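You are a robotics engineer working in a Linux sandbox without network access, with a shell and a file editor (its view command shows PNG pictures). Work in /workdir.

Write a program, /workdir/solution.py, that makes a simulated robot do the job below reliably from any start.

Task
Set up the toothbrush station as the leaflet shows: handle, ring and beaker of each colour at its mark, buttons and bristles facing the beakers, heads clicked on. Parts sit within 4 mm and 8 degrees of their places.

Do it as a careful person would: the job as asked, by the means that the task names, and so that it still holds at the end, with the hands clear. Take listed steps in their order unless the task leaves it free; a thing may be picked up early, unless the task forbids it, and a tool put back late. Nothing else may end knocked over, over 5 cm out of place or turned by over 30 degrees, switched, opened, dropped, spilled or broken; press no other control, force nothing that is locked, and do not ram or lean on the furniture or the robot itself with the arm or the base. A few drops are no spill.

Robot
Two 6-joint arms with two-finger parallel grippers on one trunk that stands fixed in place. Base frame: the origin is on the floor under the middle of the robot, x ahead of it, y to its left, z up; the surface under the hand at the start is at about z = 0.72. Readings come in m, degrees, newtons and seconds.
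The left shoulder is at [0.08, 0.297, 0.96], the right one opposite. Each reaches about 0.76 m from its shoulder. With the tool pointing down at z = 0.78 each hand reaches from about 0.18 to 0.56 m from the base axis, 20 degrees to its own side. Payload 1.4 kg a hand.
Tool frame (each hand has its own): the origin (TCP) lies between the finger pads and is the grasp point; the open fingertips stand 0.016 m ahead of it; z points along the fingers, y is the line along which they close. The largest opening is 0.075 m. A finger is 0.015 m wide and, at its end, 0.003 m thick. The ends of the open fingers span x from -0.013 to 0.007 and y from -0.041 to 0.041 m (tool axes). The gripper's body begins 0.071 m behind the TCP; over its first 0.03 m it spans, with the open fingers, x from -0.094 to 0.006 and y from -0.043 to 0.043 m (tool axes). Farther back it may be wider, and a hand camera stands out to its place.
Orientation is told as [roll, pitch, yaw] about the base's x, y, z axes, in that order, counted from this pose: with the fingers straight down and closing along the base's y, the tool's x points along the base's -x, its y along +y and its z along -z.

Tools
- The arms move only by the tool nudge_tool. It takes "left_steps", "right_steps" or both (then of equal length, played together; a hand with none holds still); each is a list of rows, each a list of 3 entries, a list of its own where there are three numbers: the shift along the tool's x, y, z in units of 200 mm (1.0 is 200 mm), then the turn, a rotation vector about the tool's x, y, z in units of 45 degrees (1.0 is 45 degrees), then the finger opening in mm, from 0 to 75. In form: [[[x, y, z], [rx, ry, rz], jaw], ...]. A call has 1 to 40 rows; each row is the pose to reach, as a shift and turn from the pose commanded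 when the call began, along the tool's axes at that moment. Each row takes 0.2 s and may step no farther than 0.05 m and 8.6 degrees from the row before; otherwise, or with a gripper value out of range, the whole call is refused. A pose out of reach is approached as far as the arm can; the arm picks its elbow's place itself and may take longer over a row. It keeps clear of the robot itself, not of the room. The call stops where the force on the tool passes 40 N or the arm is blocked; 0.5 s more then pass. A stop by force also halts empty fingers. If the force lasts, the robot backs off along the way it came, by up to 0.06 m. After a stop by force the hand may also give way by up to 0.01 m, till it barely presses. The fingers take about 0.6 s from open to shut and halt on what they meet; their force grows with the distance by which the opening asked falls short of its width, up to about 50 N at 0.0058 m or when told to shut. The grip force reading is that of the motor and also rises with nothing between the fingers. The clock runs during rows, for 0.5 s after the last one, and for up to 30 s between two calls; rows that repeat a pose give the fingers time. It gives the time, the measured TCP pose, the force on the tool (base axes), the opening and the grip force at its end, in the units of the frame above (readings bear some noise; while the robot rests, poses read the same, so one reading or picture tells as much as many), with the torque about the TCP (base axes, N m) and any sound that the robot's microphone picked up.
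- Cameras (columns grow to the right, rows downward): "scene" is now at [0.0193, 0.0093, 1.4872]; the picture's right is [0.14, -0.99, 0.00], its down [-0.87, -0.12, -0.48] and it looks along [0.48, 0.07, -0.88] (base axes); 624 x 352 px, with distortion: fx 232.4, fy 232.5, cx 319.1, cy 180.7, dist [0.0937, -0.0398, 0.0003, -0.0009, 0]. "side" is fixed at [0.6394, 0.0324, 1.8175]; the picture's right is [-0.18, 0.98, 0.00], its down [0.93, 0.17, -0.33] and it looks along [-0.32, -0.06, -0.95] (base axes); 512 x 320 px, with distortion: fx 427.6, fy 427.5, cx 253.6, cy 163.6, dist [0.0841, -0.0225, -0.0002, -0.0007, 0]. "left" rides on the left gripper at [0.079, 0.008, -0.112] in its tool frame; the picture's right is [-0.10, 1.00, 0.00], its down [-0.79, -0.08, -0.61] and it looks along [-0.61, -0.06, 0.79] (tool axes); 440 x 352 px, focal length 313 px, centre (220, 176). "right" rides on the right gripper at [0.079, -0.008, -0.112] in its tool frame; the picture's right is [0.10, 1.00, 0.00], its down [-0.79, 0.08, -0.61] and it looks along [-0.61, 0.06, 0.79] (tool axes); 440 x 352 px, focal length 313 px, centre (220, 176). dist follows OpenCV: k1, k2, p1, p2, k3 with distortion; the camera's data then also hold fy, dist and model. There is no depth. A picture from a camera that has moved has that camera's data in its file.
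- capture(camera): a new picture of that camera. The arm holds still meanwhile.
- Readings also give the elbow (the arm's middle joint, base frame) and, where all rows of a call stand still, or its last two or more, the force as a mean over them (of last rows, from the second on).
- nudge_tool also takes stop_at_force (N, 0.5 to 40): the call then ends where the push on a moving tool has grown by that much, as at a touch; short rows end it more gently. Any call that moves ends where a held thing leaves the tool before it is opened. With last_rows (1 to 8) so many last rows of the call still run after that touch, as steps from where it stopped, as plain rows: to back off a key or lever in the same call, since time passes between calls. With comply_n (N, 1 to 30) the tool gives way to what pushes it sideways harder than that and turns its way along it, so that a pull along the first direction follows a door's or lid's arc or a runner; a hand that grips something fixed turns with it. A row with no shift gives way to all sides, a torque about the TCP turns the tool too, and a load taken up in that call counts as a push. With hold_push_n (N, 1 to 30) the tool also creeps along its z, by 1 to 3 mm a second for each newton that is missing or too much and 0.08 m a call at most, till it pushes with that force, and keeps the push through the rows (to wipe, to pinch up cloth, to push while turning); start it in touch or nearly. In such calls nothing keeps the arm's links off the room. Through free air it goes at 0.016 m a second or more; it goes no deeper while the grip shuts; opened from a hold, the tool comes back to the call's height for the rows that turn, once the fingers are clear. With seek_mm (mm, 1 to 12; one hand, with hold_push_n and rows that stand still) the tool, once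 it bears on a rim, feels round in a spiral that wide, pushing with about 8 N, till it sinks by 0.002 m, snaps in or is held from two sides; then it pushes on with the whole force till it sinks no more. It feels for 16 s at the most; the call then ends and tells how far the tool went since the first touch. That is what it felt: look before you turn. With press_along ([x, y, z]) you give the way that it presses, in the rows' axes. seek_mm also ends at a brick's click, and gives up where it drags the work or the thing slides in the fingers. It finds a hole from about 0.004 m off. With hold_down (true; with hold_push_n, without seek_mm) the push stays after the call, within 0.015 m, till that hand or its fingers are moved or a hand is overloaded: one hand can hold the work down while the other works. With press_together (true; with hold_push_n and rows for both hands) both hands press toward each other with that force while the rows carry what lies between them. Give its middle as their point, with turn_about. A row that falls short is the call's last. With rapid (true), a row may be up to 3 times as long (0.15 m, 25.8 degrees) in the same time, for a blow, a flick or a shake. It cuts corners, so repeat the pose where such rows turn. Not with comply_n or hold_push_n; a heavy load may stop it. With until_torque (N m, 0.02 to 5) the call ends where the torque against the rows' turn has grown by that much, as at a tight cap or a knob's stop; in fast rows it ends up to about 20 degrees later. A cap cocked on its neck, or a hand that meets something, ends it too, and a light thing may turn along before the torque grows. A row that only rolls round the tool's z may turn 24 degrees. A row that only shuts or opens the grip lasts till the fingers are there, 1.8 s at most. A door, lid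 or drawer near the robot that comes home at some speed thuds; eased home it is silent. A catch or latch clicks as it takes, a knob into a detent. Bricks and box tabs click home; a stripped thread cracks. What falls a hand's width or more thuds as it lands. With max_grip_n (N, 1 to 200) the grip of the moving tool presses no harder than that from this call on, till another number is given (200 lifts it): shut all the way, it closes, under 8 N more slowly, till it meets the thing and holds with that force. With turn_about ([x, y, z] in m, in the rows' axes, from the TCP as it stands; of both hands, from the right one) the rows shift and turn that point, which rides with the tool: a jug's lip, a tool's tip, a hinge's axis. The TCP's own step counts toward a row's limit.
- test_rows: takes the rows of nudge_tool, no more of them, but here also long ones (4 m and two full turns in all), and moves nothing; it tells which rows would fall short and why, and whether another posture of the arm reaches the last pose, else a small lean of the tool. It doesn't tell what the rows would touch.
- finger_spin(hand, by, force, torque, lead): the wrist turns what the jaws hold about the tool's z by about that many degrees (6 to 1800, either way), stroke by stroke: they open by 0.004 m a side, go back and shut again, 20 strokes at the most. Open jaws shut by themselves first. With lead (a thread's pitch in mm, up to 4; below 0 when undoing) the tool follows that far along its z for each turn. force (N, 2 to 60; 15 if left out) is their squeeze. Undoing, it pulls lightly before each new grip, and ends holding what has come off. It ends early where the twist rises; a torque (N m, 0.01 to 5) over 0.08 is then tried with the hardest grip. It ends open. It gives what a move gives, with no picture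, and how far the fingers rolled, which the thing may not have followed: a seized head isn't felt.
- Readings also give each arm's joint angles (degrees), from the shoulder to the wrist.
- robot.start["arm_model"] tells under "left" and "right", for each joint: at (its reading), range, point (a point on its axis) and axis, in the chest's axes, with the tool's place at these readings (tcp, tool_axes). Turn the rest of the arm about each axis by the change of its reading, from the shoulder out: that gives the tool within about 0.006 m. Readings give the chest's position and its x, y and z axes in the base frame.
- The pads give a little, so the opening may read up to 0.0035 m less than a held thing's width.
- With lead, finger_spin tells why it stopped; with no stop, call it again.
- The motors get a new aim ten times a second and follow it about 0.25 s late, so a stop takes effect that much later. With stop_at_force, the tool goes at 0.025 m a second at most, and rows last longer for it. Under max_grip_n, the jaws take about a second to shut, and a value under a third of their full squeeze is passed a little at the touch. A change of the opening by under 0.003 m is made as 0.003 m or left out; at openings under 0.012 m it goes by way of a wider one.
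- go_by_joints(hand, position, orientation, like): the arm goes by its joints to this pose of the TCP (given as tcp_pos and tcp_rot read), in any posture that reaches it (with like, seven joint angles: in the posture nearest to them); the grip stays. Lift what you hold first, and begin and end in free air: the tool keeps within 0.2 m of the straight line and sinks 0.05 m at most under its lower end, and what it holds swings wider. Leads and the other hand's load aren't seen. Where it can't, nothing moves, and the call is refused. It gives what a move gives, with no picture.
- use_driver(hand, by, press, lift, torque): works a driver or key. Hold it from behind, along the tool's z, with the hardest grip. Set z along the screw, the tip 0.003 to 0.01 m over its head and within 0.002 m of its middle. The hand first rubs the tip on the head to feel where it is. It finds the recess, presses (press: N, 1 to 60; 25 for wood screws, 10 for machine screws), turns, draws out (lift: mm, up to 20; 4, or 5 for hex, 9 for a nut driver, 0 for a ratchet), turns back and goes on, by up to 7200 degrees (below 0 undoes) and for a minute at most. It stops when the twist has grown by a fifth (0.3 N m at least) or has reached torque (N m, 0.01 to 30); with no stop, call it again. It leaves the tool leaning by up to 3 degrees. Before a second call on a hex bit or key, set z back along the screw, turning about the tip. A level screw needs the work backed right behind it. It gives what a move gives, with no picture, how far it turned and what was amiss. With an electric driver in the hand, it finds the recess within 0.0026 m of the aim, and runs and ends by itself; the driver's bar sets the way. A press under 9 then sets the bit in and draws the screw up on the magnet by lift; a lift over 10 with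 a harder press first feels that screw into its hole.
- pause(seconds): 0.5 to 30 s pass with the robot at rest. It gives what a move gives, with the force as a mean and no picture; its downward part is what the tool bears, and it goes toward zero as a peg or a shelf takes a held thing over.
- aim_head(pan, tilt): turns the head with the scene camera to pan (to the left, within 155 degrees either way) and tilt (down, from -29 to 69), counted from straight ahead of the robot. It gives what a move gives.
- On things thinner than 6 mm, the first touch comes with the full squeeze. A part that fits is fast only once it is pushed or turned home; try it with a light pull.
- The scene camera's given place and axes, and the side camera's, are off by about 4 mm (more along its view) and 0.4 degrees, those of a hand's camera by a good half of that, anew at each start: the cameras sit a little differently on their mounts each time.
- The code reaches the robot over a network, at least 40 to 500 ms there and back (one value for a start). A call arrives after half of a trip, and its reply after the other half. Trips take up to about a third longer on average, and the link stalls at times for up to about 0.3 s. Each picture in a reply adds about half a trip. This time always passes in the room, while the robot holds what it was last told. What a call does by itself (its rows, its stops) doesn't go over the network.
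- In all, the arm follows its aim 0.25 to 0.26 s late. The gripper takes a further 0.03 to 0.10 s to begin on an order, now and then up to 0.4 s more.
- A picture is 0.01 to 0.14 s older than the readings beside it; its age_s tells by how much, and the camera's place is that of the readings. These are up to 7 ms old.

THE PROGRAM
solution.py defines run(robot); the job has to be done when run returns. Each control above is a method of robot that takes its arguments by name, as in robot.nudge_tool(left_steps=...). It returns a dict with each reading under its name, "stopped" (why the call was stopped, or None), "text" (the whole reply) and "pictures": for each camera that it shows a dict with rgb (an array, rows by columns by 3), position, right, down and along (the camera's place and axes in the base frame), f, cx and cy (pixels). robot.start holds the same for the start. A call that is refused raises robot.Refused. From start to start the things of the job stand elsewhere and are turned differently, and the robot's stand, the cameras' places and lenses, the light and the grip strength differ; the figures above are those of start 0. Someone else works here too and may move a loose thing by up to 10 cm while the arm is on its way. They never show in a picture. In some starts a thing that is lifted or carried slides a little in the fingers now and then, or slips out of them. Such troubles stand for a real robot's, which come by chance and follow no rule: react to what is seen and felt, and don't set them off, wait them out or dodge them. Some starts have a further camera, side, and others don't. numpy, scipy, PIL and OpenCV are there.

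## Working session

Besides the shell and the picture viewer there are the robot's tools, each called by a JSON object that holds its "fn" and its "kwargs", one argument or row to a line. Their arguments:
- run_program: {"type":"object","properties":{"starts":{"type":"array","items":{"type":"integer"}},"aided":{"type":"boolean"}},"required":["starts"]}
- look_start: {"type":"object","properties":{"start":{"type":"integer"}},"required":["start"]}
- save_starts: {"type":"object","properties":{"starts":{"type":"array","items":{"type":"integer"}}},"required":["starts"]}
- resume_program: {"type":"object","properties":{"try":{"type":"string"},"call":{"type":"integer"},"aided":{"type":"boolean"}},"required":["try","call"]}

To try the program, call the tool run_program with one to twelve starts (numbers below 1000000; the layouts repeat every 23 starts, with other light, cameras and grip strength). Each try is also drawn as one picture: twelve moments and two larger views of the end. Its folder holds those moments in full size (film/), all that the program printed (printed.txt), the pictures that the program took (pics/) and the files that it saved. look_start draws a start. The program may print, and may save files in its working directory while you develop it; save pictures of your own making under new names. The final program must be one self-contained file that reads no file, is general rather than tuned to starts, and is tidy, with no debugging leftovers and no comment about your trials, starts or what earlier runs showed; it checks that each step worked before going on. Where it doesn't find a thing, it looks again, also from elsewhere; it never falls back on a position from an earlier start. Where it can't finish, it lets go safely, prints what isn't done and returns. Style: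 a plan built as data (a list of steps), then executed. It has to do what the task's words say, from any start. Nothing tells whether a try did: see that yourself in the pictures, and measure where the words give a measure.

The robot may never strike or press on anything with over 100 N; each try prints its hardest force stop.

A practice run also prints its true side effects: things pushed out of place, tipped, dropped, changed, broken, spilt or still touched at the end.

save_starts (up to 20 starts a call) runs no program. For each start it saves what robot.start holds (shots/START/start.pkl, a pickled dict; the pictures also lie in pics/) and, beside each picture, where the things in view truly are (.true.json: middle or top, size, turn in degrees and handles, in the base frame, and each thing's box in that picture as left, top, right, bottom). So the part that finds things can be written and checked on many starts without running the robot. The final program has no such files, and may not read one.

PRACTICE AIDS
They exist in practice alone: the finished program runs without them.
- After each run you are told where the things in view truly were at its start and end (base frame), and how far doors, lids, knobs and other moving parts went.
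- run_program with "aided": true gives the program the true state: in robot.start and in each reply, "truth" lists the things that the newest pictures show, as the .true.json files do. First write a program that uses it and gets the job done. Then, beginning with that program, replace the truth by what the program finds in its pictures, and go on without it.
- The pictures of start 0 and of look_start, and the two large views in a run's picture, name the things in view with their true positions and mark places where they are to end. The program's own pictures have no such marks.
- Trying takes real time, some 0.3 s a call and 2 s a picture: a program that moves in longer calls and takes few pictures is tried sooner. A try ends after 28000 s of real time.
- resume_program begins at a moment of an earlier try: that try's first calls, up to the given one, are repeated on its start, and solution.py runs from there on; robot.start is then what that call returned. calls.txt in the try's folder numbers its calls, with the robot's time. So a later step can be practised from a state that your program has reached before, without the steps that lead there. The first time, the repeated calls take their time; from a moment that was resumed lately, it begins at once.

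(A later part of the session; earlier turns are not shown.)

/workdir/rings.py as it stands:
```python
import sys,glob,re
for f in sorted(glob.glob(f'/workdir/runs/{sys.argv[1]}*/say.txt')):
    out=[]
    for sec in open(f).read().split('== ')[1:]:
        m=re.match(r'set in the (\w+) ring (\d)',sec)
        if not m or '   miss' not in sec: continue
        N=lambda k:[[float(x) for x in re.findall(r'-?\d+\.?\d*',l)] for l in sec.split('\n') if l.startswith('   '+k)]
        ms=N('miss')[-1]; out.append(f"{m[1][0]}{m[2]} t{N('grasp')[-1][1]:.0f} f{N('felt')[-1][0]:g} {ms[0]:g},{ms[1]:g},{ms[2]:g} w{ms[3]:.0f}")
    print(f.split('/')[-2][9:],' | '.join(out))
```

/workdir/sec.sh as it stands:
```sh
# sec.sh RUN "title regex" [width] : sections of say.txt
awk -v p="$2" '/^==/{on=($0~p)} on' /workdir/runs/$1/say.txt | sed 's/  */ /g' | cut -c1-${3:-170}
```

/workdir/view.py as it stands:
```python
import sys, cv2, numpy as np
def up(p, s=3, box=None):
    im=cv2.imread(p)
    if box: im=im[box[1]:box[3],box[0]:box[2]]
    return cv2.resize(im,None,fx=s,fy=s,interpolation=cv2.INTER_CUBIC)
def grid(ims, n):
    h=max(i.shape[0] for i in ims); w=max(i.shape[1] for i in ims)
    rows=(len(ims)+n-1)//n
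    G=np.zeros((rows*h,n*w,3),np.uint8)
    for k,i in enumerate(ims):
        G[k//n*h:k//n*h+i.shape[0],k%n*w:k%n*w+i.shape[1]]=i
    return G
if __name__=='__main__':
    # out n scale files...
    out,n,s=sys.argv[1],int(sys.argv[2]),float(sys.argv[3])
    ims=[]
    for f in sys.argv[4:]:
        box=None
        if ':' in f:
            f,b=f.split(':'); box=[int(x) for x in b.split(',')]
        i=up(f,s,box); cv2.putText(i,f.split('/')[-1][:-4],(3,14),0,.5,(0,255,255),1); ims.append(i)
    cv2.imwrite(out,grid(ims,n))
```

```bash
cd /workdir && cat src/c_belief.py; sed -n 1,187p src/b_shapes.py
```

```text
# ---------------------------------------------------------------------------- estimation

def spread(deviations, axes=np.eye(4)):
    """The covariance of a small motion whose deviations are given in other axes."""
    root = adjoint(axes) * deviations
    return root @ root.T


class Belief:
    """An error-state Kalman filter over the arms' errors and the poses of all bodies."""

    def __init__(self, size=400):
        self.error, self.covariance = np.zeros(size), np.zeros((size, size))
        self.used, self.members = 0, []

    def claim(self, member, deviations):
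        slot = slice(self.used, self.used + len(deviations))
        self.used = slot.stop
        self.covariance[slot, slot] = np.diag(np.square(deviations))
        self.members.append(member)
        return slot

    def fuse(self, sensitivity, information, pull):
        """Takes in a measurement of sensitivity @ error, given in information form."""
        cross = self.covariance @ sensitivity.T
        gain = cross @ np.linalg.inv(np.eye(len(pull)) + information @ sensitivity @ cross)
        self.covariance -= gain @ information @ cross.T
        self.covariance = (self.covariance + self.covariance.T) / 2
        change = gain @ pull
        for member in self.members:
            member.correct(change[member.slot])


class Body:
    """A rigid body whose pose is estimated relative to a parent (None is the room)."""

    known, sunk = True, -np.inf

    def __init__(self, belief, parent, local, deviations, shape=None, name=''):
        self.belief, self.parent, self.local, self.shape, self.name = (belief, parent, local,
                                                                       shape, name)
        self.slot = belief.claim(self, deviations)

    @property
    def pose(self):
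        return self.parent.pose @ self.local if self.parent else self.local

    def correct(self, change):
        self.local = self.local @ motion(change)

    def sensitivity(self):
        """How the filter's errors move this body, as twists in the room's axes."""
        twists = self.parent.sensitivity() if self.parent else np.zeros((6, len(self.belief.error)))
        twists[:, self.slot] += adjoint(self.pose)
        return twists

    def against(self, other):
        """How the filter's errors move this body relative to another, in its own axes."""
        twists = self.sensitivity() - (other.sensitivity() if other else 0)
        return adjoint(inverse(self.pose)) @ twists

    def doubt(self, other):
        sensitivity = self.against(other)
        return sensitivity @ self.belief.covariance @ sensitivity.T

    def loosen(self, doubt):
        """Allows for an unknown motion with this covariance."""
        self.belief.covariance[self.slot, self.slot] += doubt

    def attach(self, parent):
        """Lets the body move with another parent from now on."""
        change = np.eye(len(self.belief.error))
        change[self.slot] = self.against(parent)
        self.belief.covariance = change @ self.belief.covariance @ change.T
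        self.local = inverse(parent.pose) @ self.pose if parent else self.pose
        self.parent = parent

    def restart(self, parent, local, doubt):
        """Forgets what was known about the body."""
        self.parent, self.local = parent, local
        self.belief.covariance[self.slot], self.belief.covariance[:, self.slot] = 0, 0
        self.loosen(doubt)

    def assume(self, other, pose, deviations):
        """Takes in that the body is at pose; axes with an infinite deviation stay free."""
        information = np.diag(1 / np.square(deviations))
        self.belief.fuse(self.against(other), information, information @ between(self.pose, pose))


class Tool:
    """Where a hand truly is: its reading, bent by joint offsets, sag and the stand's error."""

    OFFSETS, SAG, STAND, PLAY = slice(0, 6), slice(6, 12), slice(12, 18), slice(18, 24)
    PLAY_SIZE = np.array([.15 * DEG] * 3 + [.7] * 3)
    PLAY_LENGTH = 90.

    def __init__(self, belief, side, reading):
        self.belief, self.side, self.reading, self.parent = belief, side, reading, None
        self.errors = np.zeros(24)
        self.slot = belief.claim(self, np.r_[np.array([1.2, 1.2, 1.2, 2.5, 2.5, 2.5]) * DEG,
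                                             np.array([0, .1, .2, 1.2, 1.5, .5]) * DEG,
                                             [1.2 * DEG] * 3, [6.] * 3, self.PLAY_SIZE])
        self.stand = frame(SHOULDER * [1, side, 1])
        self.pose = self.true_pose(reading)

    def true_pose(self, reading):
        _, points, axes = solve_arm(self.side, reading)
        torques = gravity_torques(reading, points, axes)
        bends = self.errors[self.OFFSETS] + self.errors[self.SAG] * torques
        joints = frame(points, rotation(axes * bends[..., None])) @ frame(-points)
        pose = reading @ motion(self.errors[self.PLAY])
        for joint in reversed(range(6)):
            pose = joints[..., joint, :, :] @ pose
        return self.stand @ motion(self.errors[self.STAND]) @ inverse(self.stand) @ pose

    def reading_for(self, pose):
        """The reading at which the hand truly is at pose."""
        reading = pose
        for _ in range(4):
            reading = reading @ inverse(self.true_pose(reading)) @ pose
        return reading

    def correct(self, change):
        self.errors = self.errors + change
        self.pose = self.true_pose(self.reading)

    def sensitivity(self):
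        _, points, axes = solve_arm(self.side, self.reading)
        joints = np.c_[axes, np.cross(points, axes)].T
        twists = np.zeros((6, len(self.belief.error)))
        twists[:, self.slot] = np.c_[joints, joints * gravity_torques(self.reading, points, axes),
                                     adjoint(self.stand), adjoint(self.pose)]
        return twists

    def read(self, reading):
        """Follows a new reading; the part of the error that no model explains fades on the way."""
        way = between(self.reading, reading)
        way = np.linalg.norm(way[3:]) + 200 * np.linalg.norm(way[:3])
        self.reading = reading
        self.fade(np.exp(-way / self.PLAY_LENGTH))

    def fade(self, kept, size=1.):
        play = slice(self.slot.start + self.PLAY.start, self.slot.stop)
        covariance = self.belief.covariance
        covariance[play] *= kept
        covariance[:, play] *= kept
        covariance[play, play] += np.diag((1 - kept ** 2) * (size * self.PLAY_SIZE) ** 2)
        self.errors[self.PLAY] *= kept
        self.pose = self.true_pose(self.reading)


class Fixture(Body):
    """A body that sits at an exactly known pose on its parent."""

    def __init__(self, belief, parent, local, shape=None, name=''):
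        self.belief, self.parent, self.local, self.shape, self.name = (belief, parent, local,
                                                                       shape, name)

    def sensitivity(self):
        return self.parent.sensitivity() if self.parent else np.zeros((6, len(self.belief.error)))


# ---------------------------------------------------------------------------- shapes

class Solid:
    """A convex piece of one colour; one with a window shows only through that other piece."""

    def __init__(self, colour, points, window=None):
        self.colour, self.window = colour, window
        self.points = points = np.asarray(points, float)
        hull = ConvexHull(points)
        self.planes = np.unique(hull.equations.round(5), axis=0)
        self.low, self.high = points.min(0), points.max(0)
        self.centre = (self.low + self.high) / 2
        self.radius = np.linalg.norm(points - self.centre, axis=1).max()
        self.inner = points.mean(0)
        face, corner = np.nonzero(hull.neighbors > np.arange(len(hull.neighbors))[:, None])
        normals = hull.equations[np.c_[face, hull.neighbors[face, corner]], :3]
        ends = points[hull.simplices[face[:, None], (corner[:, None] + [1, 2]) % 3]]
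        sharp = dot(normals[:, 0], normals[:, 1]) < .9999
        self.edges, self.edge_normals = ends[sharp], normals[sharp]

    def distance(self, points):
        """At most the distance to the surface; below zero inside."""
        return (points @ self.planes[:, :3].T + self.planes[:, 3]).max(-1)

    def entry(self, eye, rays):
        """How far along each ray the piece begins; infinite where the ray misses it."""
        slopes = rays @ self.planes[:, :3].T
        crossings = -(self.planes[:, :3] @ eye + self.planes[:, 3]) / (slopes + 1e-12)
        enter = np.where(slopes < 0, crossings, -np.inf).max(1)
        leave = np.where(slopes < 0, np.inf, crossings).min(1)
        return np.where((enter < leave) & (enter > 0), enter, np.inf)


def spread_along(edges, counts):
    """Evenly spaced points on line segments, and the segment of each."""
    owner = np.repeat(np.arange(len(edges)), counts)
    share = (np.arange(len(owner)) - (np.cumsum(counts) - counts)[owner] + .5) / counts[owner]
    return edges[owner, 0] + share[:, None] * (edges[owner, 1] - edges[owner, 0]), owner


class Shape:
    """A rigid set of convex pieces, with a cloud of surface points for clearance checks."""

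    def __init__(self, solids, grain=5.):
        self.solids = solids
        edges = np.concatenate([solid.edges for solid in solids])
        lengths = np.linalg.norm(edges[:, 1] - edges[:, 0], axis=1)
        cloud = np.r_[edges[:, 0], spread_along(edges, np.ceil(lengths / 3).astype(int))[0]]
        self.cloud = cloud[np.unique(np.round(cloud / grain), axis=0, return_index=True)[1]]
        self.corners = np.concatenate([solid.points for solid in solids])
        self.low, self.high = self.corners.min(0), self.corners.max(0)
        self.centre = (self.low + self.high) / 2


def lathe(levels, x=0., y=0.):
    """Corner points of a round body, from (height, radius) pairs."""
    angles = (np.arange(32) + .5) * np.pi / 16
    return np.array([(x + r * np.cos(a), y + r * np.sin(a), z) for z, r in levels for a in angles])


def box(xs, ys, zs):
    return grid(xs, ys, zs)


def bevelled(levels):
    """Corner points of a bar with cut corners, from (height, half width, half depth, cut)."""
    return np.array([(sx * (a - dx), sy * (b - dy), z) for z, a, b, cut in levels
                     for sx, sy in grid((-1, 1), (-1, 1)) for dx, dy in ((cut, 0), (0, cut))])


BRUSH_COLOURS = ('blue', 'pink', 'green', 'yellow')
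MARK_X = dict(zip(BRUSH_COLOURS, (-111., -37., 37., 111.)), mint=-74., sand=0., orange=74.)
POCKET_Y, RECESS_Y, BLOCK_FRONT = 40., -28., 18.
BASE_HALF = np.array([148., 62.])
PLATE_TOP, BLOCK_TOP, SEAT_Z = 16., 34., 10.
SHOULDER_Z, COLLAR_TOP, SHAFT_TOP = 115.5, 124.5, 143.
RING_HEIGHT = 8.
TRAY_HALF, TRAY_FLOOR, LIP_TOP, LIP_WIDTH, RACK_TOP = (131., 146.), 5., 10.3, 2.5, 27.
RACK_Y, RACK_HALF = (90., 98.), (116., 105.)


def base_shape():
    xs = (-BASE_HALF[0], BASE_HALF[0])
    solids = [Solid('white', box(xs, (-BASE_HALF[1], BASE_HALF[1]), (2.5, PLATE_TOP))),
              Solid('white', box(xs, (BLOCK_FRONT, BASE_HALF[1]), (PLATE_TOP, BLOCK_TOP)))]
    film = (BLOCK_TOP - .1, BLOCK_TOP + .05)
    for colour, x in MARK_X.items():
        if colour not in BRUSH_COLOURS:
            solids.append(Solid('hole', lathe([(z, 13.5) for z in film], x, POCKET_Y)))
            continue
        recess = Solid('hole', lathe([(PLATE_TOP - .1, 25), (PLATE_TOP + .05, 25)], x, RECESS_Y))
        solids += [recess,
                   Solid(colour, lathe([(SEAT_Z, 20), (SEAT_Z + .1, 20)], x, RECESS_Y), recess),
                   Solid(colour, box((x - 12, x + 12), (20.3, 27.3), film)),
                   Solid('hole', box((x - 12.35, x + 12.35), (POCKET_Y - 10.3, POCKET_Y + 10.3), film))]
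    return Shape(solids)


def tray_shape(hand):
    """The left tray (0) has a rack, a row of pegs and a row of studs; the right one a rack."""
    (x, y), lip = TRAY_HALF, (0, LIP_TOP)
    solids = [Solid('tray', box((LIP_WIDTH - x, x - LIP_WIDTH), (LIP_WIDTH - y, y - LIP_WIDTH),
                                (0, 1))),
              Solid('tray', box((-RACK_HALF[hand], RACK_HALF[hand]),
                                (RACK_Y[hand] - 20, RACK_Y[hand] + 20), (TRAY_FLOOR, RACK_TOP)))]
    for side in (-1, 1):
        solids += [Solid('tray', box((side * x, side * (x - LIP_WIDTH)), (3 - y, y - 3), lip)),
                   Solid('tray', box((3 - x, x - 3), (side * y, side * (y - LIP_WIDTH)), lip))]
    for across in (-93, -31, 31, 93) if hand == 0 else ():
        solids += [Solid(None, lathe([(TRAY_FLOOR, r), (TRAY_FLOOR + h, r)], across, along)[::4])
                   for along, r, h in ((-90, 4, 4), (-5, 1.6, 14))]
    return Shape(solids, grain=2.)


def handle_shape(colour):
    button = lathe([(9.5, 5.5), (10.7, 5.5)])[:, [0, 2, 1]] * [1, -1, 1] + [0, 0, 83.6]
    return Shape([Solid(colour, bevelled([(0, 10.8, 8.6, 4.4), (1.5, 11.9, 9.7, 5),
                                          (SHOULDER_Z - 2, 11.9, 9.7, 5), (SHOULDER_Z, 10.5, 8.3, 4.5)])),
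                  Solid('white', button),
                  Solid('white', lathe([(SHOULDER_Z, 5.4), (COLLAR_TOP, 5.4)])),
                  Solid(None, lathe([(COLLAR_TOP, 2.2), (SHAFT_TOP, 2.2)]))])


def ring_shape(colour):
    return Shape([Solid(colour, lathe([(0, 8.9), (.6, 9.5), (7.4, 9.5), (RING_HEIGHT, 8.9)]))])


def head_shape(_):
    neck, brush = 35.5, 47.5
    return Shape([Solid('white', lathe([(0, 6.85), (.6, 7.25), (6, 7.3), (14, 7.05), (24, 5.4), (neck, 3.2)])),
                  Solid('white', lathe([(neck, 3.2), (brush, 2.75)])),
                  Solid('white', np.r_[box((-5, 5), (-2, 2), (brush + 1, 69)), box((-4, 4), (-2, 2), (brush, 70))]),
                  Solid('white', box((-4.4, 4.4), (-11.7, -2), (49.5, 68)))])


def dispenser_shape(colour):
    return Shape([Solid('white', lathe([(0, 13), (32, 13)])),
                  Solid(colour, lathe([(32, 12.7), (83.5, 12.7)])),
                  Solid('white', lathe([(83.5, 13), (87.8, 13), (89.8, 10.9)])),
                  Solid('white', lathe([(89.8, 10.9), (106, 10.9), (108, 8.9)]))])


def timer_shape(_):
    return Shape([Solid('cork', lathe([(0, 13), (5.7, 13)])),
                  Solid('sand', lathe([(7.7, 6.8), (14, 8.45), (26, 7.9), (33.5, 2)])),
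                  Solid('cork', lathe([(76.3, 13), (81, 13), (82, 12)]))])


def beaker_shape(colour):
    return Shape([Solid(colour, lathe([(0, 22.6), (1, 23.6), (77, 27.3), (78, 26.3)]))])


FINGERTIP = np.array([6.2, 0., 14.4])


def finger_shape(side):
    """A finger in the tool's axes, with its pad at y = 0."""
    tip = [(6.2, 0, 14.4), (6.3, 3.2, 14.4), (-5, 0, 14.6), (-5.25, 1.9, 14.6)]
    kink = [(6.6, .2, -7.5), (4.9, 7.6, -7.5), (-23.8, .3, -7.5), (-25.9, 4.5, -7.5)]
    knee = [(6.8, 3.9, -45), (5.4, 22.4, -45), (-55.9, 2.45, -45), (-56.2, 23.2, -45)]
    root = [(6.6, 24, -53), *box((-72, 9), (4, 24), (-66,))]
    return Shape([Solid(colour, np.array(points) * [1, side, 1]) for colour, points in
                  (('dark', tip + kink), ('dark', kink + knee), (None, knee + root))])


def camera_mount(side):
    along, right = unit(np.array([-.6088, -.060 * side, .791])), np.array([-.098 * side, .9952, 0])
    down = unit(np.cross(along, right))
    return frame((79.5, 7.8 * side, -112), np.c_[np.cross(down, along), down, along])


def palm_shape(side):
    """The gripper's body, its motor, the camera and its stalk, in the tool's axes."""
    camera = carry(camera_mount(side), box((-15, 15), (-15, 15), (-28, -.5)))
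    stalk = np.r_[box((70, 85), (-12, 12), (-145, -125)), box((-15,), (-12, 12), (-150, -130))]
    return Shape([Solid(None, box((-94, 7), (-48, 48), (-101, -67))),
                  Solid(None, lathe([(-200, 34), (-101, 34)], -44)),
                  Solid(None, camera), Solid(None, stalk)])


def trunk_solids():
    """The robot's own cross beam, mast and shoulder posts, with the margin that it keeps."""
    return [Solid(None, box((-50, 160), (-440, 440), (780, 864))),
            *(Solid(None, lathe([(800, 68), (top, 68)], x, y))
              for x, y, top in ((60, 300, 1045), (60, -300, 1045), (0, 0, 1500)))]
```

```bash
cd /workdir && cat pecks.py | head -30; python pecks.py 027 2>&1 | cut -c1-220 | tail -30; for d in runs/027_*; do awk '/== find the parts/,/== turn/' $d/say.txt | grep -o '[a-z]* [a-z]* MISS[^;]*' | sed "s|^|$(basename $d) |"; done
```

```text
import sys,glob,re
for f in sorted(glob.glob(f'/workdir/runs/{sys.argv[1]}*/say.txt')):
    out=[]; cur=None
    for l in open(f):
        if l.startswith('== set in'): w=l.split(); cur=w[4][0]+w[5][:4]+('' if w[6]=='0' else w[6]); out.append([cur])
        if 'peck' in l:
            n=[float(x) for x in re.findall(r'-?\d+\.?\d*',l)]; out[-1].append(f'{n[0]:g},{n[1]:g}>{n[4]:.0f}')
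    print(f.split('/')[-2],' | '.join(' '.join(o) for o in out if len(o)>1 and (len(sys.argv)<3 or any(k in o[0] for k in sys.argv[2:]))))
027_start0 bhand 0,0>19 | phand 0,0>20 | ghand 0,0>19 | yhand 0,0>20 | bring1 0,0>20 0,0>1 | pring 0,0>20 0,0>1 | gring 0,0>20 0,0>3 | yring 0,0>23 0,0>5 | bhead 0,0>20 0.7,1.1>18 -0.7,1.1>18 0.7,-1.1>18 -0.7,-1.1>18 1.3
027_start11 bhand1 0,0>19 | phand 0,0>19 | ghand 0,0>20 | yhand 0,0>18 | bring 0,0>22 0,0>2 | pring 0,0>20 0,0>7 0.7,1.1>7 -0.7,1.1>7 0.7,-1.1>3 | gring 0,0>20 0,0>3 | yring 0,0>20 0,0>2 | bhead 0,0>12 | phead 0,0>12 | g
027_start13 bhand 0,0>20 | phand 0,0>17 | ghand 0,0>17 | yhand 0,0>18 | bring 0,0>20 0,0>8 0.7,1.1>8 -0.7,1.1>8 0.7,-1.1>3 | pring 0,0>18 0,0>7 0.7,1.1>7 -0.7,1.1>-0 | gring1 0,0>21 0,0>1 | yring 0,0>19 0,0>1 | bhead 0,0
027_start16 bhand 0,0>20 | phand 0,0>18 | ghand 0,0>19 | yhand 0,0>18 | bring 0,0>19 0,0>4 | pring1 0,0>20 0,0>4 | gring 0,0>20 0,0>3 | yring 0,0>19 0,0>6 0.7,1.1>3 | bhead 0,0>19 0.7,1.1>18 -0.7,1.1>19 0.7,-1.1>19 -0.7,
027_start18 bhand 0,0>18 | phand 0,0>19 | ghand 0,0>18 | yhand 0,0>19 | bring 0,0>21 0,0>3 | pring 0,0>20 0,0>1 | yring1 0,0>19 0,0>1 | bhead 0,0>13 | phead 0,0>19 0.7,1.1>18 -0.7,1.1>18 0.7,-1.1>18 -0.7,-1.1>18 1.3,0>18
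027_start20 bhand 0,0>19 | phand 0,0>20 | ghand 0,0>18 | yhand 0,0>19 | bring 0,0>22 0,0>2 | pring 0,0>24 0,0>6 0.7,1.1>7 -0.7,1.1>4 | gring 0,0>19 0,0>7 0.7,1.1>8 -0.7,1.1>8 0.7,-1.1>-0 | yring 0,0>23 0,0>3 | bhead 0,0>
027_start21 bhand 0,0>18 | phand 0,0>22 0.7,1.1>18 | ghand 0,0>18 | yhand 0,0>18 | bring 0,0>18 0,0>2 | pring 0,0>17 0,0>2 | gring 0,0>22 0,0>1 | yring 0,0>18 0,0>2 | bhead 0,0>19 0.7,1.1>18 -0.7,1.1>18 0.7,-1.1>19 -0.7,
027_start30 bhand 0,0>19 | phand 0,0>19 | ghand 0,0>19 | yhand 0,0>18 | bring 0,0>21 0,0>3 | pring 0,0>19 0,0>1 | gring 0,0>20 0,0>6 0.7,1.1>8 -0.7,1.1>8 0.7,-1.1>7 -0.7,-1.1>1 | yring 0,0>21 0,0>4 | bhead 0,0>19 0.7,1.1
027_start4 bhand 0,0>19 | phand 0,0>19 | ghand 0,0>19 | yhand 0,0>18 | bring 0,0>21 0,0>5 | bring1 0,0>21 0,0>8 0.7,1.1>8 -0.7,1.1>3 | pring 0,0>20 0,0>0 | gring 0,0>19 0,0>-1 | yring 0,0>18 0,0>2 | bhead 0,0>19 0.7,1.1>
027_start5 bhand 0,0>20 | phand 0,0>20 | ghand 0,0>19 | yhand 0,0>18 | bring 0,0>21 0,0>4 | pring 0,0>20 0,0>7 0.7,1.1>8 -0.7,1.1>8 0.7,-1.1>3 | gring 0,0>20 0,0>3 | yring 0,0>20 0,0>8 0.7,1.1>8 -0.7,1.1>8 0.7,-1.1>8 -0.
027_start8 bhand 0,0>19 | phand 0,0>19 | ghand 0,0>18 | yhand 0,0>18 | bring1 0,0>22 0,0>8 0.7,1.1>8 -0.7,1.1>8 0.7,-1.1>8 -0.7,-1.1>3 | pring1 0,0>19 0,0>-0 | gring 0,0>19 0,0>7 0.7,1.1>8 -0.7,1.1>8 0.7,-1.1>1 | yring 0
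027_start9 bhand 0,0>18 | phand 0,0>19 | ghand 0,0>19 | yhand 0,0>20 | bring 0,0>21 0,0>1 | pring 0,0>19 0,0>1 | gring 0,0>18 0,0>2 | yring 0,0>20 0,0>3 | bhead 0,0>18 0.7,1.1>18 -0.7,1.1>18 0.7,-1.1>18 -0.7,-1.1>18 1.3,
027_start0  base MISS n194 0.54 x9/n197 0.48 x6 d14.4
027_start20  base MISS n210 0.48 x4/n210 0.47 x6 d12.7
027_start30 sand timer MISS n28 0.25 x0/n28 0.25 x0 d0.5
```

```bash
cd /workdir && cat dev.py; cat fails.py; python fails.py 027 | cut -c1-200
```

```text
import pickle,glob,sys,json,time,copy
exec(''.join(open(f).read() for f in sorted(glob.glob('/workdir/src/[a-z]_*.py'))))
from view import grid as tiles
from scipy.spatial import cKDTree
np.set_printoptions(precision=2,suppress=True,linewidth=190)
class Loose:
    sunk=-np.inf
    def __init__(s,pose,shape=None,name='',parent=None): s.pose,s.shape,s.name,s.parent=pose,shape,name,parent
_sh={}
def shape_for(name,kind,colour,side):
    k=(name,tuple(side))
    if k not in _sh:
        _sh[k]={'base':base_shape,'handle':lambda:handle_shape(colour),'ring':lambda:ring_shape(colour),'beaker':lambda:beaker_shape(colour),'dispenser':lambda:dispenser_shape(colour),'timer':lambda:timer_shape(0),'head':lambda:head_shape(0),
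          'tray':lambda:tray_shape(int(colour=='right')),'finger':lambda:finger_shape(side[0]),'palm':lambda:palm_shape(side[0])}[kind or name]()
    return _sh[k]
def load(run): return pickle.load(open(glob.glob(f'/workdir/runs/{run}*/log.pkl')[0],'rb'))
def restore(s):
    cam=Loose(s['cam'].copy(),parent='tool'); B=[]
    for n,p,k,c,side,own in s['bodies']:
        if n in('finger','palm') and own: b=Fixture(None,None,p.copy(),shape_for(n,k,c,side),n); b.parent=Loose(p.copy() if n=='palm' else np.eye(4)); cam.parent=cam.parent if cam.parent!='tool' else b.parent; b.parent=cam.parent
        else: b=Loose(p.copy(),shape_for(n,k,c,side),n)
        b.kind,b.colour=k,c; B.append(b)
    v=View(s['pic'],cam,s['white'][0] if s['white'] else WHITE,B); v.flip=bool(s['white']); return v
def overlay(view,bodies=None,s=2,box=None,label='',wire=False):
    im=cv2.resize(np.uint8(np.clip(view.rgb*215,0,255))[...,::-1],None,fx=s,fy=s,interpolation=cv2.INTER_CUBIC)
    for b in view.bodies if bodies is None else bodies:
        if all(x.colour is None for x in b.shape.solids):
            if wire:
                for x in b.shape.solids:
                    if (carry(inverse(view.camera.pose)@b.pose,x.points)[:,2]>15).all(): cv2.polylines(im,[cv2.convexHull(np.int32((view.project(b.pose,x.points)+.5)*s))],True,(255,255,0),1)
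            continue
        P,N,S,px,o=view.outline(b,b.pose)
        if not len(P): continue
        e,sure,_=view.find_edges(S,px,o,2.5)
        for p,q,w in zip(px,e,sure):
            c=np.int32((p+.5)*s); im[c[1]-(s>2):c[1]+1+(s>1),c[0]-(s>2):c[0]+1+(s>1)]=(0,0,255) if w<.3 or np.linalg.norm(p-q)>1 else (0,255,0)
    if box is not None: im=im[max(0,box[1])*s:box[3]*s,max(0,box[0])*s:box[2]*s]
    if view.flip: im=im[::-1,::-1]
    im=np.ascontiguousarray(im); cv2.putText(im,label,(3,14),0,.5,(0,255,255),1); return im
def around(view,b,w=50,h=None):
    c=np.int32(view.project(b.pose,b.shape.centre[None])[0]); h=h or w; return c[0]-w,c[1]-h,c[0]+w,c[1]+h
def fitdims(items,build,D,free,iters=7,loose=sigmas(1,2,1.5,1.5),sig=1.5,dil=.15,keep=False):
    D=dict(D); homes=[b.pose.copy() for v,b in items]
    for it in range(iters):
        A=np.eye(len(free))/sig**2; g=np.zeros(len(free)); cache={}; shares=[]; rms=[]
        for (v,b),home in zip(items,homes):
            if b.colour not in cache: cache[b.colour]=[build(b.colour,D)]+[build(b.colour,{**D,k:D[k]+.05}) for k in free]
            shapes=cache[b.colour]; b.shape=shapes[0]; g0=np.zeros(6)
            if keep: g0=between(home,b.pose); b.pose=home
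            f=v.track(b,g0,np.diag(loose**2)); shares.append(f.share)
            if f.count<15: continue
            b.pose=b.pose@motion(f.small)
            P,N,S,px,o=v.outline(b,b.pose,2.); e,sure,_=v.find_edges(S,px,o,3.5 if it<3 else 2.); r=dot(e-px,o)
            idx=np.array([shapes[0].solids.index(s) for s in S]); res=[]
            for sh in shapes:
                Pc,Nc,Sc=v.contour(Loose(b.pose,sh),b.pose,.5); ic=np.array([sh.solids.index(s) for s in Sc]); pc=v.project(b.pose,Pc)
                oc=unit((Nc@(inverse(v.camera.pose)@b.pose)[:3,:3].T)[:,:2])
                _,j=cKDTree(np.c_[pc,ic*1e3,oc*3]).query(np.c_[px,idx*1e3,o*3]); res.append(dot(pc[j]-px,oc[j]))
            JD=np.clip((np.array(res[1:])-res[0]).T/.05,-6,6)
            rel=inverse(v.camera.pose)@b.pose; gain=v.focal/carry(rel,P)[:,2]/np.linalg.norm((N@rel[:3,:3].T)[:,:2],axis=1)
            J=np.c_[gain[:,None]*np.c_[np.cross(P,N),N],np.ones(len(P))]; w=sure/(1+(r/(1.5 if it<3 else .6))**2)/.5**2
            H=np.linalg.inv(J.T@(J*w[:,None])+np.diag(1/np.r_[loose,dil]**2)); B=J.T@(JD*w[:,None])
            A+=JD.T@(JD*w[:,None])-B.T@H@B; g+=JD.T@(w*r)-B.T@H@(J.T@(w*r))
            if (sure>.3).any(): rms.append(np.median(abs(r[sure>.3])))
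        d=np.linalg.solve(A,g)
        for k,x in zip(free,d): D[k]+=x
    sd=np.sqrt(np.diag(np.linalg.inv(A)))
    print(' '.join(f'{k}={D[k]:.2f}±{s:.2f}' for k,s in zip(free,sd)),'| share',np.round(np.mean(shares),2),'med',np.round(np.mean(rms),2),len(items))
    return D
def gather(runs,kind,far=260,least=30,share=.45,racks=False,wide=sigmas(1,8,4,2),when=lambda s:True):
    items=[]
    for run in runs:
        for s in load(run)['views'][1:]:
            if not when(s) or not s['white']: continue
            v=restore(s)
            for b in list(v.bodies):
                if b.kind!=kind or np.linalg.norm(b.pose[:3,3]-v.camera.pose[:3,3])>far: continue
                if not v.within(v.project(b.pose,b.shape.centre[None]),20).all(): continue
                D=np.diag(wide**2); f=v.track(b,v.search(b,D),D)
                if f.count>=least and f.share>share:
                    b.pose=b.pose@motion(f.small); items.append((v,b))
                    if racks: b.sunk=22
    return items
def sheet(items,n=6,s=2,w=65,h=115,cols=6):
    cv2.imwrite('v/a.png',tiles([overlay(v,[b],s=s,box=around(v,b,w,h)) for v,b in items[::max(1,len(items)//n)][:n]],cols))
if __name__=='__main__':
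    # run columns scale views...
    L=load(sys.argv[1]); ims=[]
    for a in sys.argv[4:]:
        k,*r=a.split(':'); v=restore(L['views'][int(k)]); bx=None
        if r: bx=around(v,[b for b in v.bodies if r[0] in b.name][0],*map(int,r[1:]))
        ims.append(overlay(v,s=int(sys.argv[3]),box=bx,label='v'+k,wire=True))
    cv2.imwrite('v/a.png',tiles(ims,int(sys.argv[2])))
import sys,glob,re,itertools
for f in sorted(glob.glob(f'/workdir/runs/{sys.argv[1]}*/say.txt')):
    out=[]
    for l in open(f):
        if l.startswith('!'):
            l=l.strip()[2:].replace('set in the ','').replace('turn the base to the front','base -'); w=l.split(); 
            out.append((w[0][0]+w[1][:4],' '.join(x for x in w[2:-1] if x not in('the',w[0],w[1],'is'))[:26],w[-1]))
        elif 'STOPPED' in l or 'thud' in l or 'Traceback' in l: out.append(('*',l.strip()[:60],''))
    print(f.split('/')[-2][9:],'::',' | '.join(f'{k[0]} {k[1]} {g[0][2]}'+(f' x{len(g)}' if len(g)>1 else '') for k,g in((k,list(g)) for k,g in itertools.groupby(out,lambda o:o[:2]))))
0 :: bring fingers missed #162 | bhead went past shaft #395 x6
11 :: bhand base no longer where it wa #57
13 :: gring fingers missed #280 | stime no longer where it was #613 x3
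16 :: pring no longer where it was #212 | mdisp does not sit in its place #547 | mdisp there no clear grasp of #548 x5
18 :: * #211 STOPPED stopped in row 4 (left hand): the arm was block  | gring there no clear grasp of #307 x3 | gring fingers missed #365 x3 | yring no longer where it was #399 | ghead its ring not in
20 :: stime no longer where it was #623 x3 | ybeak does not go in #881 x3 | ybeak base no longer where it wa #1116
21 :: ghead does not go in #573 | mdisp does not sit in its place #710 | mdisp there no clear grasp of #711 x5 | stime no longer where it was #745 x6
30 :: b- no longer where it was #47 | phead went past shaft #517 | mdisp does not sit in its place #779 | mdisp there no clear grasp of #780 x5
4 :: bring does not go home #195 | yhead does not go in #717 | yhead left hand fell short of it #721 | yhead does not go in #848 x2 | yhead left hand fell short of it #984 | yhead does not go in #1109
5 :: mdisp does not sit in its place #491 | mdisp there no clear grasp of #492 x5 | ybeak no longer where it was #641
8 :: bring fingers missed #183 | pring fingers missed #266 | mdisp does not sit in its place #564 | mdisp there no clear grasp of #565 x5
9 :: 
```

```bash
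cd /workdir && python pecks.py 027 beak 2>&1 | cut -c1-150; sh sec.sh runs/027_start18 "green ring" 200 | head -60
```

```text
027_start0 bbeak 0,0>2 | pbeak 0,0>0 | gbeak 0,0>2 | ybeak 0,0>-0
027_start11 bbeak 0,0>2 | pbeak 0,0>2 | gbeak 0,0>-0 | ybeak 0,0>1
027_start13 bbeak 0,0>2 | pbeak 0,0>-0 | gbeak 0,0>0 | ybeak 0,0>-0
027_start16 bbeak 0,0>3 | pbeak 0,0>2 | gbeak 0,0>-0 | ybeak 0,0>0
027_start18 bbeak 0,0>1 | pbeak 0,0>0 | gbeak 0,0>-0 | ybeak 0,0>0
027_start20 bbeak 0,0>2 | pbeak 0,0>1 | gbeak 0,0>0 | ybeak 0,0>5 0.7,1.1>6 -0.7,1.1>6 0.7,-1.1>6 -0.7,-1.1>6 1.3,0>6 -1.3,0>6 0,2.3>6 0,-2.3>6 1.3,2.
027_start21 bbeak 0,0>1 | pbeak 0,0>0 | gbeak 0,0>0 | ybeak 0,0>0
027_start30 bbeak 0,0>2 | pbeak 0,0>0 | gbeak 0,0>-0 | ybeak 0,0>-0
027_start4 bbeak 0,0>2 | pbeak 0,0>0 | gbeak 0,0>-1 | ybeak 0,0>-0
027_start5 bbeak 0,0>2 | pbeak 0,0>1 | gbeak 0,0>0 | ybeak1 0,0>-0
027_start8 bbeak 0,0>2 | pbeak 0,0>2 | gbeak 0,0>0 | ybeak 0,0>0
027_start9 bbeak 0,0>4 0.7,1.1>3 -0.7,1.1>3 0.7,-1.1>6 -0.7,-1.1>5 1.3,0>5 -1.3,0>5 0,2.3>3 | pbeak 0,0>2 | gbeak 0,0>0 | ybeak 0,0>-0awk: fatal: cannot open file `/workdir/runs/runs/027_start18/say.txt' for reading: No such file or directory
```

```bash
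cd /workdir && for s in 0 8 13; do grep -B7 "fingers missed" runs/027_start$s/say.txt | cut -c1-170; echo; done; sh sec.sh runs/027_start4 "blue ring" 170 | head -40
```

```text
== set in the blue ring 0 325s
   grasp 3 36 407.2909926946224 -320.0
 #150 v51 L: base n221 0.79 x0 d1.1; left tray n108 0.75 x5 d0.6; blue ring n34 1.00 x0 d0.6
   felt -1.8 lag 2.1
   felt -5.7 lag 3.3
 #157 v52 L: base n184 0.74 x7 d2.8; blue ring n42 0.86 x16 d2.3
   miss [-3.5  0.7 -2.4] width 30.6 18.2
! set in the blue ring the fingers missed the blue ring #162

   left [0.6 3.8 0.4] rot [ 2.  -0.1  0.2]
== set in the blue ring 0 426s
   grasp 3 20 420.40617246263827 -330.0
 #171 v53 L: left tray n198 0.98 x6 d2.3; blue ring n35 1.00 x5 d1.8
   felt 2.4 lag 6.3
 #177 v54 L: blue ring n42 1.00 x4 d1.5
   miss [-2.   0.8 -3.7] width 29.6 18.2
! set in the blue ring the fingers missed the blue ring #183
--
   left [ 0.4  0.6 -0.7] rot [ 0.3 -0.  29.5]
== set in the pink ring 0 627s
   grasp 3 20 92.54506323209817 0.0
 #255 v70 L: base n275 0.67 x2/n259 0.44 x1 d5.3; left tray MISS n146 0.54 x3/n172 0.65 x1 d3.3; pink ring n34 1.00 x1 d0.6
   felt 1.1 lag 5.1
 #261 v71 L: base n216 0.62 x2/n181 0.53 x2 d6.2; pink ring n41 1.00 x0 d0.2
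   miss [-2.2 -0.4 -2.4] width 30.0 18.2
! set in the pink ring the fingers missed the pink ring #266

   left [ 0.4  1.  -1. ] rot [ 0.4 -0.2  0.1]
== set in the green ring 0 654s
   grasp 3 28 404.1320630408612 30.0
 #267 v71 L: base n166 0.66 x1/n142 0.37 x19 d29.0; left tray MISS n258 0.49 x7/n260 0.72 x8 d8.5; green ring n35 1.00 x1 d0.6
   felt 1.5 lag 5.5
 #273 v72 L: base n136 0.73 x1 d1.0; green ring n42 1.00 x1 d0.7
   miss [-1.2  2.2 -2.1] width 29.9 18.2
! set in the green ring the fingers missed the green ring #280
awk: fatal: cannot open file `/workdir/runs/runs/027_start4/say.txt' for reading: No such file or directory
```

```bash
cd /workdir && sh sec.sh 027_start18 "green ring" 190 | head -50; sh sec.sh 027_start4 "blue ring" 170 | head -34; python rings.py 027 | cut -c1-200 | head -60
```

```text
== set in the green ring 0 605s
 draw out 78.00202477404423 32.0 [14. 0. 0.]
 #294 v94 L: left tray n160 0.97 x2 d0.7; green ring n34 1.00 x1 d0.9
 felt 1.5 lag 5.6
 #300 v95 L: green ring n40 1.00 x1 d0.6
 #307 v96 L: green ring n34 0.94 x5 d13.0
! set in the green ring there is no clear grasp of the green ring #307
== set in the green ring 1 649s
 draw out 80.71227661300725 32.0 [14. 0. 0.]
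 #309 v97 L: left tray n160 0.97 x0 d0.5; green ring n34 1.00 x2 d0.9
 felt 0.5 lag 4.5
 #315 v98 L: green ring n41 1.00 x1 d0.9
 #322 v99 L: green ring n34 1.00 x4 d12.7
! set in the green ring there is no clear grasp of the green ring #322
== set in the green ring 2 686s
 draw out 88.1961698437554 14.0 [14. 0. 0.]
 #324 v100 L: left tray n156 0.98 x0 d0.3; green ring n35 0.97 x1 d1.3
 felt 1.6 lag 5.6
 #330 v101 L: green ring n41 0.98 x1 d0.5
 #337 v102 L: green ring n34 1.00 x5 d13.6
! set in the green ring there is no clear grasp of the green ring #337
== set in the green ring 3 723s
 draw out 78.73998472742396 32.0 [14. 0. 0.]
 #339 v103 L: left tray n159 0.98 x1 d0.6; green ring n34 1.00 x0 d0.5
 felt 0.8 lag 4.8
 #345 v104 L: green ring n41 0.98 x1 d0.8
 #352 v105 L: green ring n34 0.97 x3 d10.0
 grasp 3 20 174.48322038550214 230.0
 #354 v106 L: left tray n164 0.98 x1 d0.6; green ring n34 0.85 x1 d2.0
 felt 1.6 lag 5.5
 #360 v107 L: green ring n41 0.90 x1 d0.7
 miss [-2.4 -1.9 -5. ] width 30.4 18.2
! set in the green ring the fingers missed the green ring #365
== set in the green ring 4 784s
 vantage [72 340 45 0] [56 340 55 0] [-32 340 55 0]
 #367 v108 L: 
 found green ring [261.3 325.6 724. ] -92 err [ 2.3 0.6 -1. ]
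 grasp 3 20 191.85692586604085 220.0
 #369 v109 L: left tray n166 0.98 x1 d0.5; green ring n35 0.89 x2 d1.8
 felt 1.3 lag 5.4
 #375 v110 L: green ring n41 0.80 x0 d0.2
 miss [-2. -1.7 -5. ] width 30.4 18.2
! set in the green ring the fingers missed the green ring #380
== set in the green ring 5 811s
 vantage [-32 340 65 18] [40 340 55 0] [0 340 75 0]
 #382 v111 L: 
 found green ring [262.1 323.5 724. ] -91 err [ 3.1 -2.5 -1. ]
 grasp 3 20 180.60908099584438 229.99999999999997
 #384 v112 L: left tray n131 0.99 x1 d0.5; green ring n35 0.91 x1 d1.1
 felt 0.9 lag 4.8
== set in the blue ring 0 376s
 grasp 3 20 122.25145764473598 -30.0
 #161 v49 L: left tray n206 0.95 x4 d2.5; blue ring n35 1.00 x2 d0.8
 felt 0.4 lag 4.4
 #167 v50 L: blue ring n40 0.95 x2 d1.3
 miss [-1.5 -0.9 -1. ] width 16.8 18.2
 lifted lag 1.2
 #174 v51 L: blue ring n35 0.94 x1 d0.9
 vantage [72 280 12 0] [80 310 28 0] [64 310 20 0]
 #176 v52 R: blue handle n78 0.69 x1/n79 0.72 x1 d1.6; pink handle n53 0.89 x1 d0.5; finger n12 1.00 x0 d0.2; finger n33 0.94 x2 d1.5
 #178 v53 L: base n273 0.98 x2 d1.3; blue handle n70 0.97 x0 d0.1; pink handle n99 0.82 x0 d0.2; green handle n77 0.84 x0 d0.2; blue ring n24 1.00 x0 d0.1
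 #179 v54 R: blue handle n77 0.84 x0 d0.1; pink handle n53 0.87 x0 d0.4; finger n21 0.81 x0 d0.3; finger n64 0.91 x4 d0.9; blue ring MISS n14 0.14 x0/n14 0.86 x1 d3.7
 #182 v55 L: base n109 0.98 x3 d1.4; blue handle n99 0.87 x1 d0.3; pink handle n110 0.78 x0 d0.2; green handle n17 1.00 x0 d0.1; blue ring n35 1.00 x0 d0.0
 #184 v56 R: blue handle n78 0.79 x0 d0.2; pink handle n53 0.87 x0 d0.3; finger n21 0.81 x2 d0.8; finger n59 0.93 x3 d0.7; blue ring MISS n13 0.38 x3/n10 1.00 x1 d3.8
 above [ 0.2 0.2 30.4] rot [ 0.1 -0. -30. ]
 peck [0. 0.] -> [-0.1 -0. 20.6] [-2.1 -0.1 0.1]
 #187 v57 R: blue handle n76 0.79 x0 d0.2; pink handle n53 0.89 x0 d0.3; finger n20 0.80 x1 d0.7; finger n57 0.93 x2 d0.7
 above [-0.4 -0.4 11.4] rot [ 0.1 -0.2 -29.9]
 peck [0. 0.] -> [0.8 0.4 4.8] [ 0.4 -0.3 1.7]
 push 2 [0.7 1.1 4.4] [ 0.5 -0. -30.1] [-0.9 1.4 3. ]
 push 4 [0.3 1.5 4.3] [ 0.7 -0.1 -30.1] [-0.7 0.5 6. ]
 push 7 [0.4 1.4 3.9] [ 0.5 -0. -30. ] [-0.2 -0.6 8.3]
! set in the blue ring the blue ring does not go home #195
== set in the blue ring 1 457s
 vantage [80 310 28 0] [64 310 20 0] [80 310 12 18]
 #197 v58 R: base n114 1.00 x1 d1.1; blue handle n56 0.86 x1 d0.4; pink handle n49 0.90 x0 d0.2; finger n47 0.81 x1 d0.8
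 #199 v59 L: base n276 0.99 x2 d1.1; blue handle n71 0.96 x1 d0.2; pink handle n99 0.89 x0 d0.2; green handle n81 0.85 x0 d0.3; blue ring n21 1.00 x0 d0.1
 #200 v60 R: base n108 1.00 x0 d0.1; blue handle n56 0.89 x1 d0.3; pink handle n48 0.85 x0 d0.2; finger n49 0.87 x2 d0.7
 vantage [40 350 12 0] [112 280 12 0] [48 310 12 -18]
 #202 v61 R: blue handle n77 0.94 x2 d1.7; pink handle n74 0.95 x0 d0.2; green handle n52 0.96 x0 d0.1; finger n21 0.90 x1 d0.4; finger n50 0.98 x1 d0.3; blue ring n12 1.
 #204 v62 L: base n253 1.00 x0 d0.4; blue handle n84 0.99 x0 d0.2; pink handle n93 0.95 x0 d0.2; green handle n89 0.81 x1 d0.4; blue ring n34 1.00 x0 d0.1
 #205 v63 R: blue handle n77 0.96 x0 d0.1; pink handle n74 0.92 x0 d0.2; green handle n52 0.92 x0 d0.1; finger n20 1.00 x0 d0.1; finger n50 0.96 x1 d0.1; blue ring n13 1.
 #208 v64 L: blue handle n100 0.92 x1 d0.9; pink handle n107 0.68 x1/n107 0.67 x1 d0.6; green handle n13 1.00 x0 d0.0; blue ring n37 1.00 x0 d0.1
 #210 v65 R: blue handle n77 0.94 x0 d0.1; pink handle n75 0.97 x0 d0.2; green handle n53 0.83 x0 d0.1; finger n20 0.95 x0 d0.2; finger n43 0.98 x1 d0.1; blue ring n15 1.
0 b0 t36 f-5.7 -3.5,0.7,-2.4 w31 | b1 t20 f2.3 -0.6,-0.5,-1.2 w17 | p0 t20 f2.7 -0,-0.3,-0.1 w18 | g0 t20 f0.5 -1.2,0.3,-0.7 w17 | y0 t36 f2.2 -0,0.5,-0.8 w17
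11 b0 t20 f0.6 -0.5,0.8,-0.2 w17 | p0 t20 f0.6 -0.3,-0,-0.1 w18 | g0 t-6 f1.2 -0.7,0.6,-0.3 w18 | y0 t28 f0.8 -0.8,1.5,-0.4 w17
13 b0 t20 f2.5 -1.1,1.1,-1.4 w17 | p0 t20 f1 -2.6,-0.7,-0.2 w18 | g0 t28 f1.5 -1.2,2.2,-2.1 w30 | g1 t28 f2.3 -0.8,0.8,-2.2 w17 | y0 t36 f0.4 -0.4,-0.3,-0.6 w18
16 b0 t12 f3 -1.3,0.2,-1.5 w18 | p1 t28 f1.2 -1.5,0.7,-1.3 w18 | g0 t36 f0.7 -0.8,0.6,-0.3 w17 | y0 t44 f1 -0.1,0.3,-0.8 w17
18 b0 t20 f0.1 -0,-1.5,-0.4 w17 | p0 t20 f1.1 -1.8,0.2,-1.1 w17 | g3 t20 f1.6 -2.4,-1.9,-5 w30 | g4 t20 f1.3 -2,-1.7,-5 w30 | g5 t20 f0.9 -2.1,-0.7,-4.7 w30 | y1 t36 f1.2 -0.4,0,-0.3 w18
20 b0 t20 f2.4 -1.6,0.4,0.2 w17 | p0 t20 f1.4 0.3,0.3,-1.7 w18 | g0 t28 f1.7 -1.3,-0.1,-0.4 w17 | y0 t36 f1.4 -0.9,0.7,0.7 w17
21 b0 t20 f0.9 -0.8,-0.2,0.1 w18 | p0 t20 f1 -0.3,0.2,-0.8 w18 | g0 t36 f1.1 0.4,0,-0.8 w17 | y0 t36 f0.7 -0.5,0.1,0.1 w17
30 b0 t28 f3.1 -2,-0.1,-1.2 w18 | p0 t20 f2.3 -1.7,-0,-0.7 w18 | g0 t28 f2.2 -0.1,0.3,-0.6 w17 | y0 t36 f0.5 -0.3,0,-0.3 w18
4 b0 t20 f0.4 -1.5,-0.9,-1 w17 | p0 t20 f2.5 -1.5,-0.7,-1.1 w18 | g0 t28 f0.8 -0.5,1,-0.5 w18 | y0 t36 f1.6 0,-0,-1 w18
5 b0 t36 f-0.1 -2.3,0.1,-1.3 w18 | p0 t20 f0.4 -0.6,1.6,-0.8 w17 | g0 t28 f1.2 -0.7,0.5,-0.8 w18 | y0 t36 f0.1 -0.7,-0.1,-0.8 w18
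8 b0 t20 f2.4 -2,0.8,-3.7 w30 | b1 t20 f2.6 -1,1.3,-2 w17 | p0 t20 f1.1 -2.2,-0.4,-2.4 w30 | p1 t20 f0.3 -1.2,1.2,-1.3 w17 | g0 t20 f1.8 -1.9,-0.1,-2 w17 | y0 t28 f0.6 -1.3,0.4,-0.4 w18
9 b0 t20 f2.2 -1.7,0.4,-1.5 w18 | p0 t20 f2.3 -1,-0.1,-0.6 w18 | g0 t20 f2.2 -1.5,-0.6,-1.5 w18 | y0 t28 f1.8 -1.2,-0.1,-1.2 w17
```

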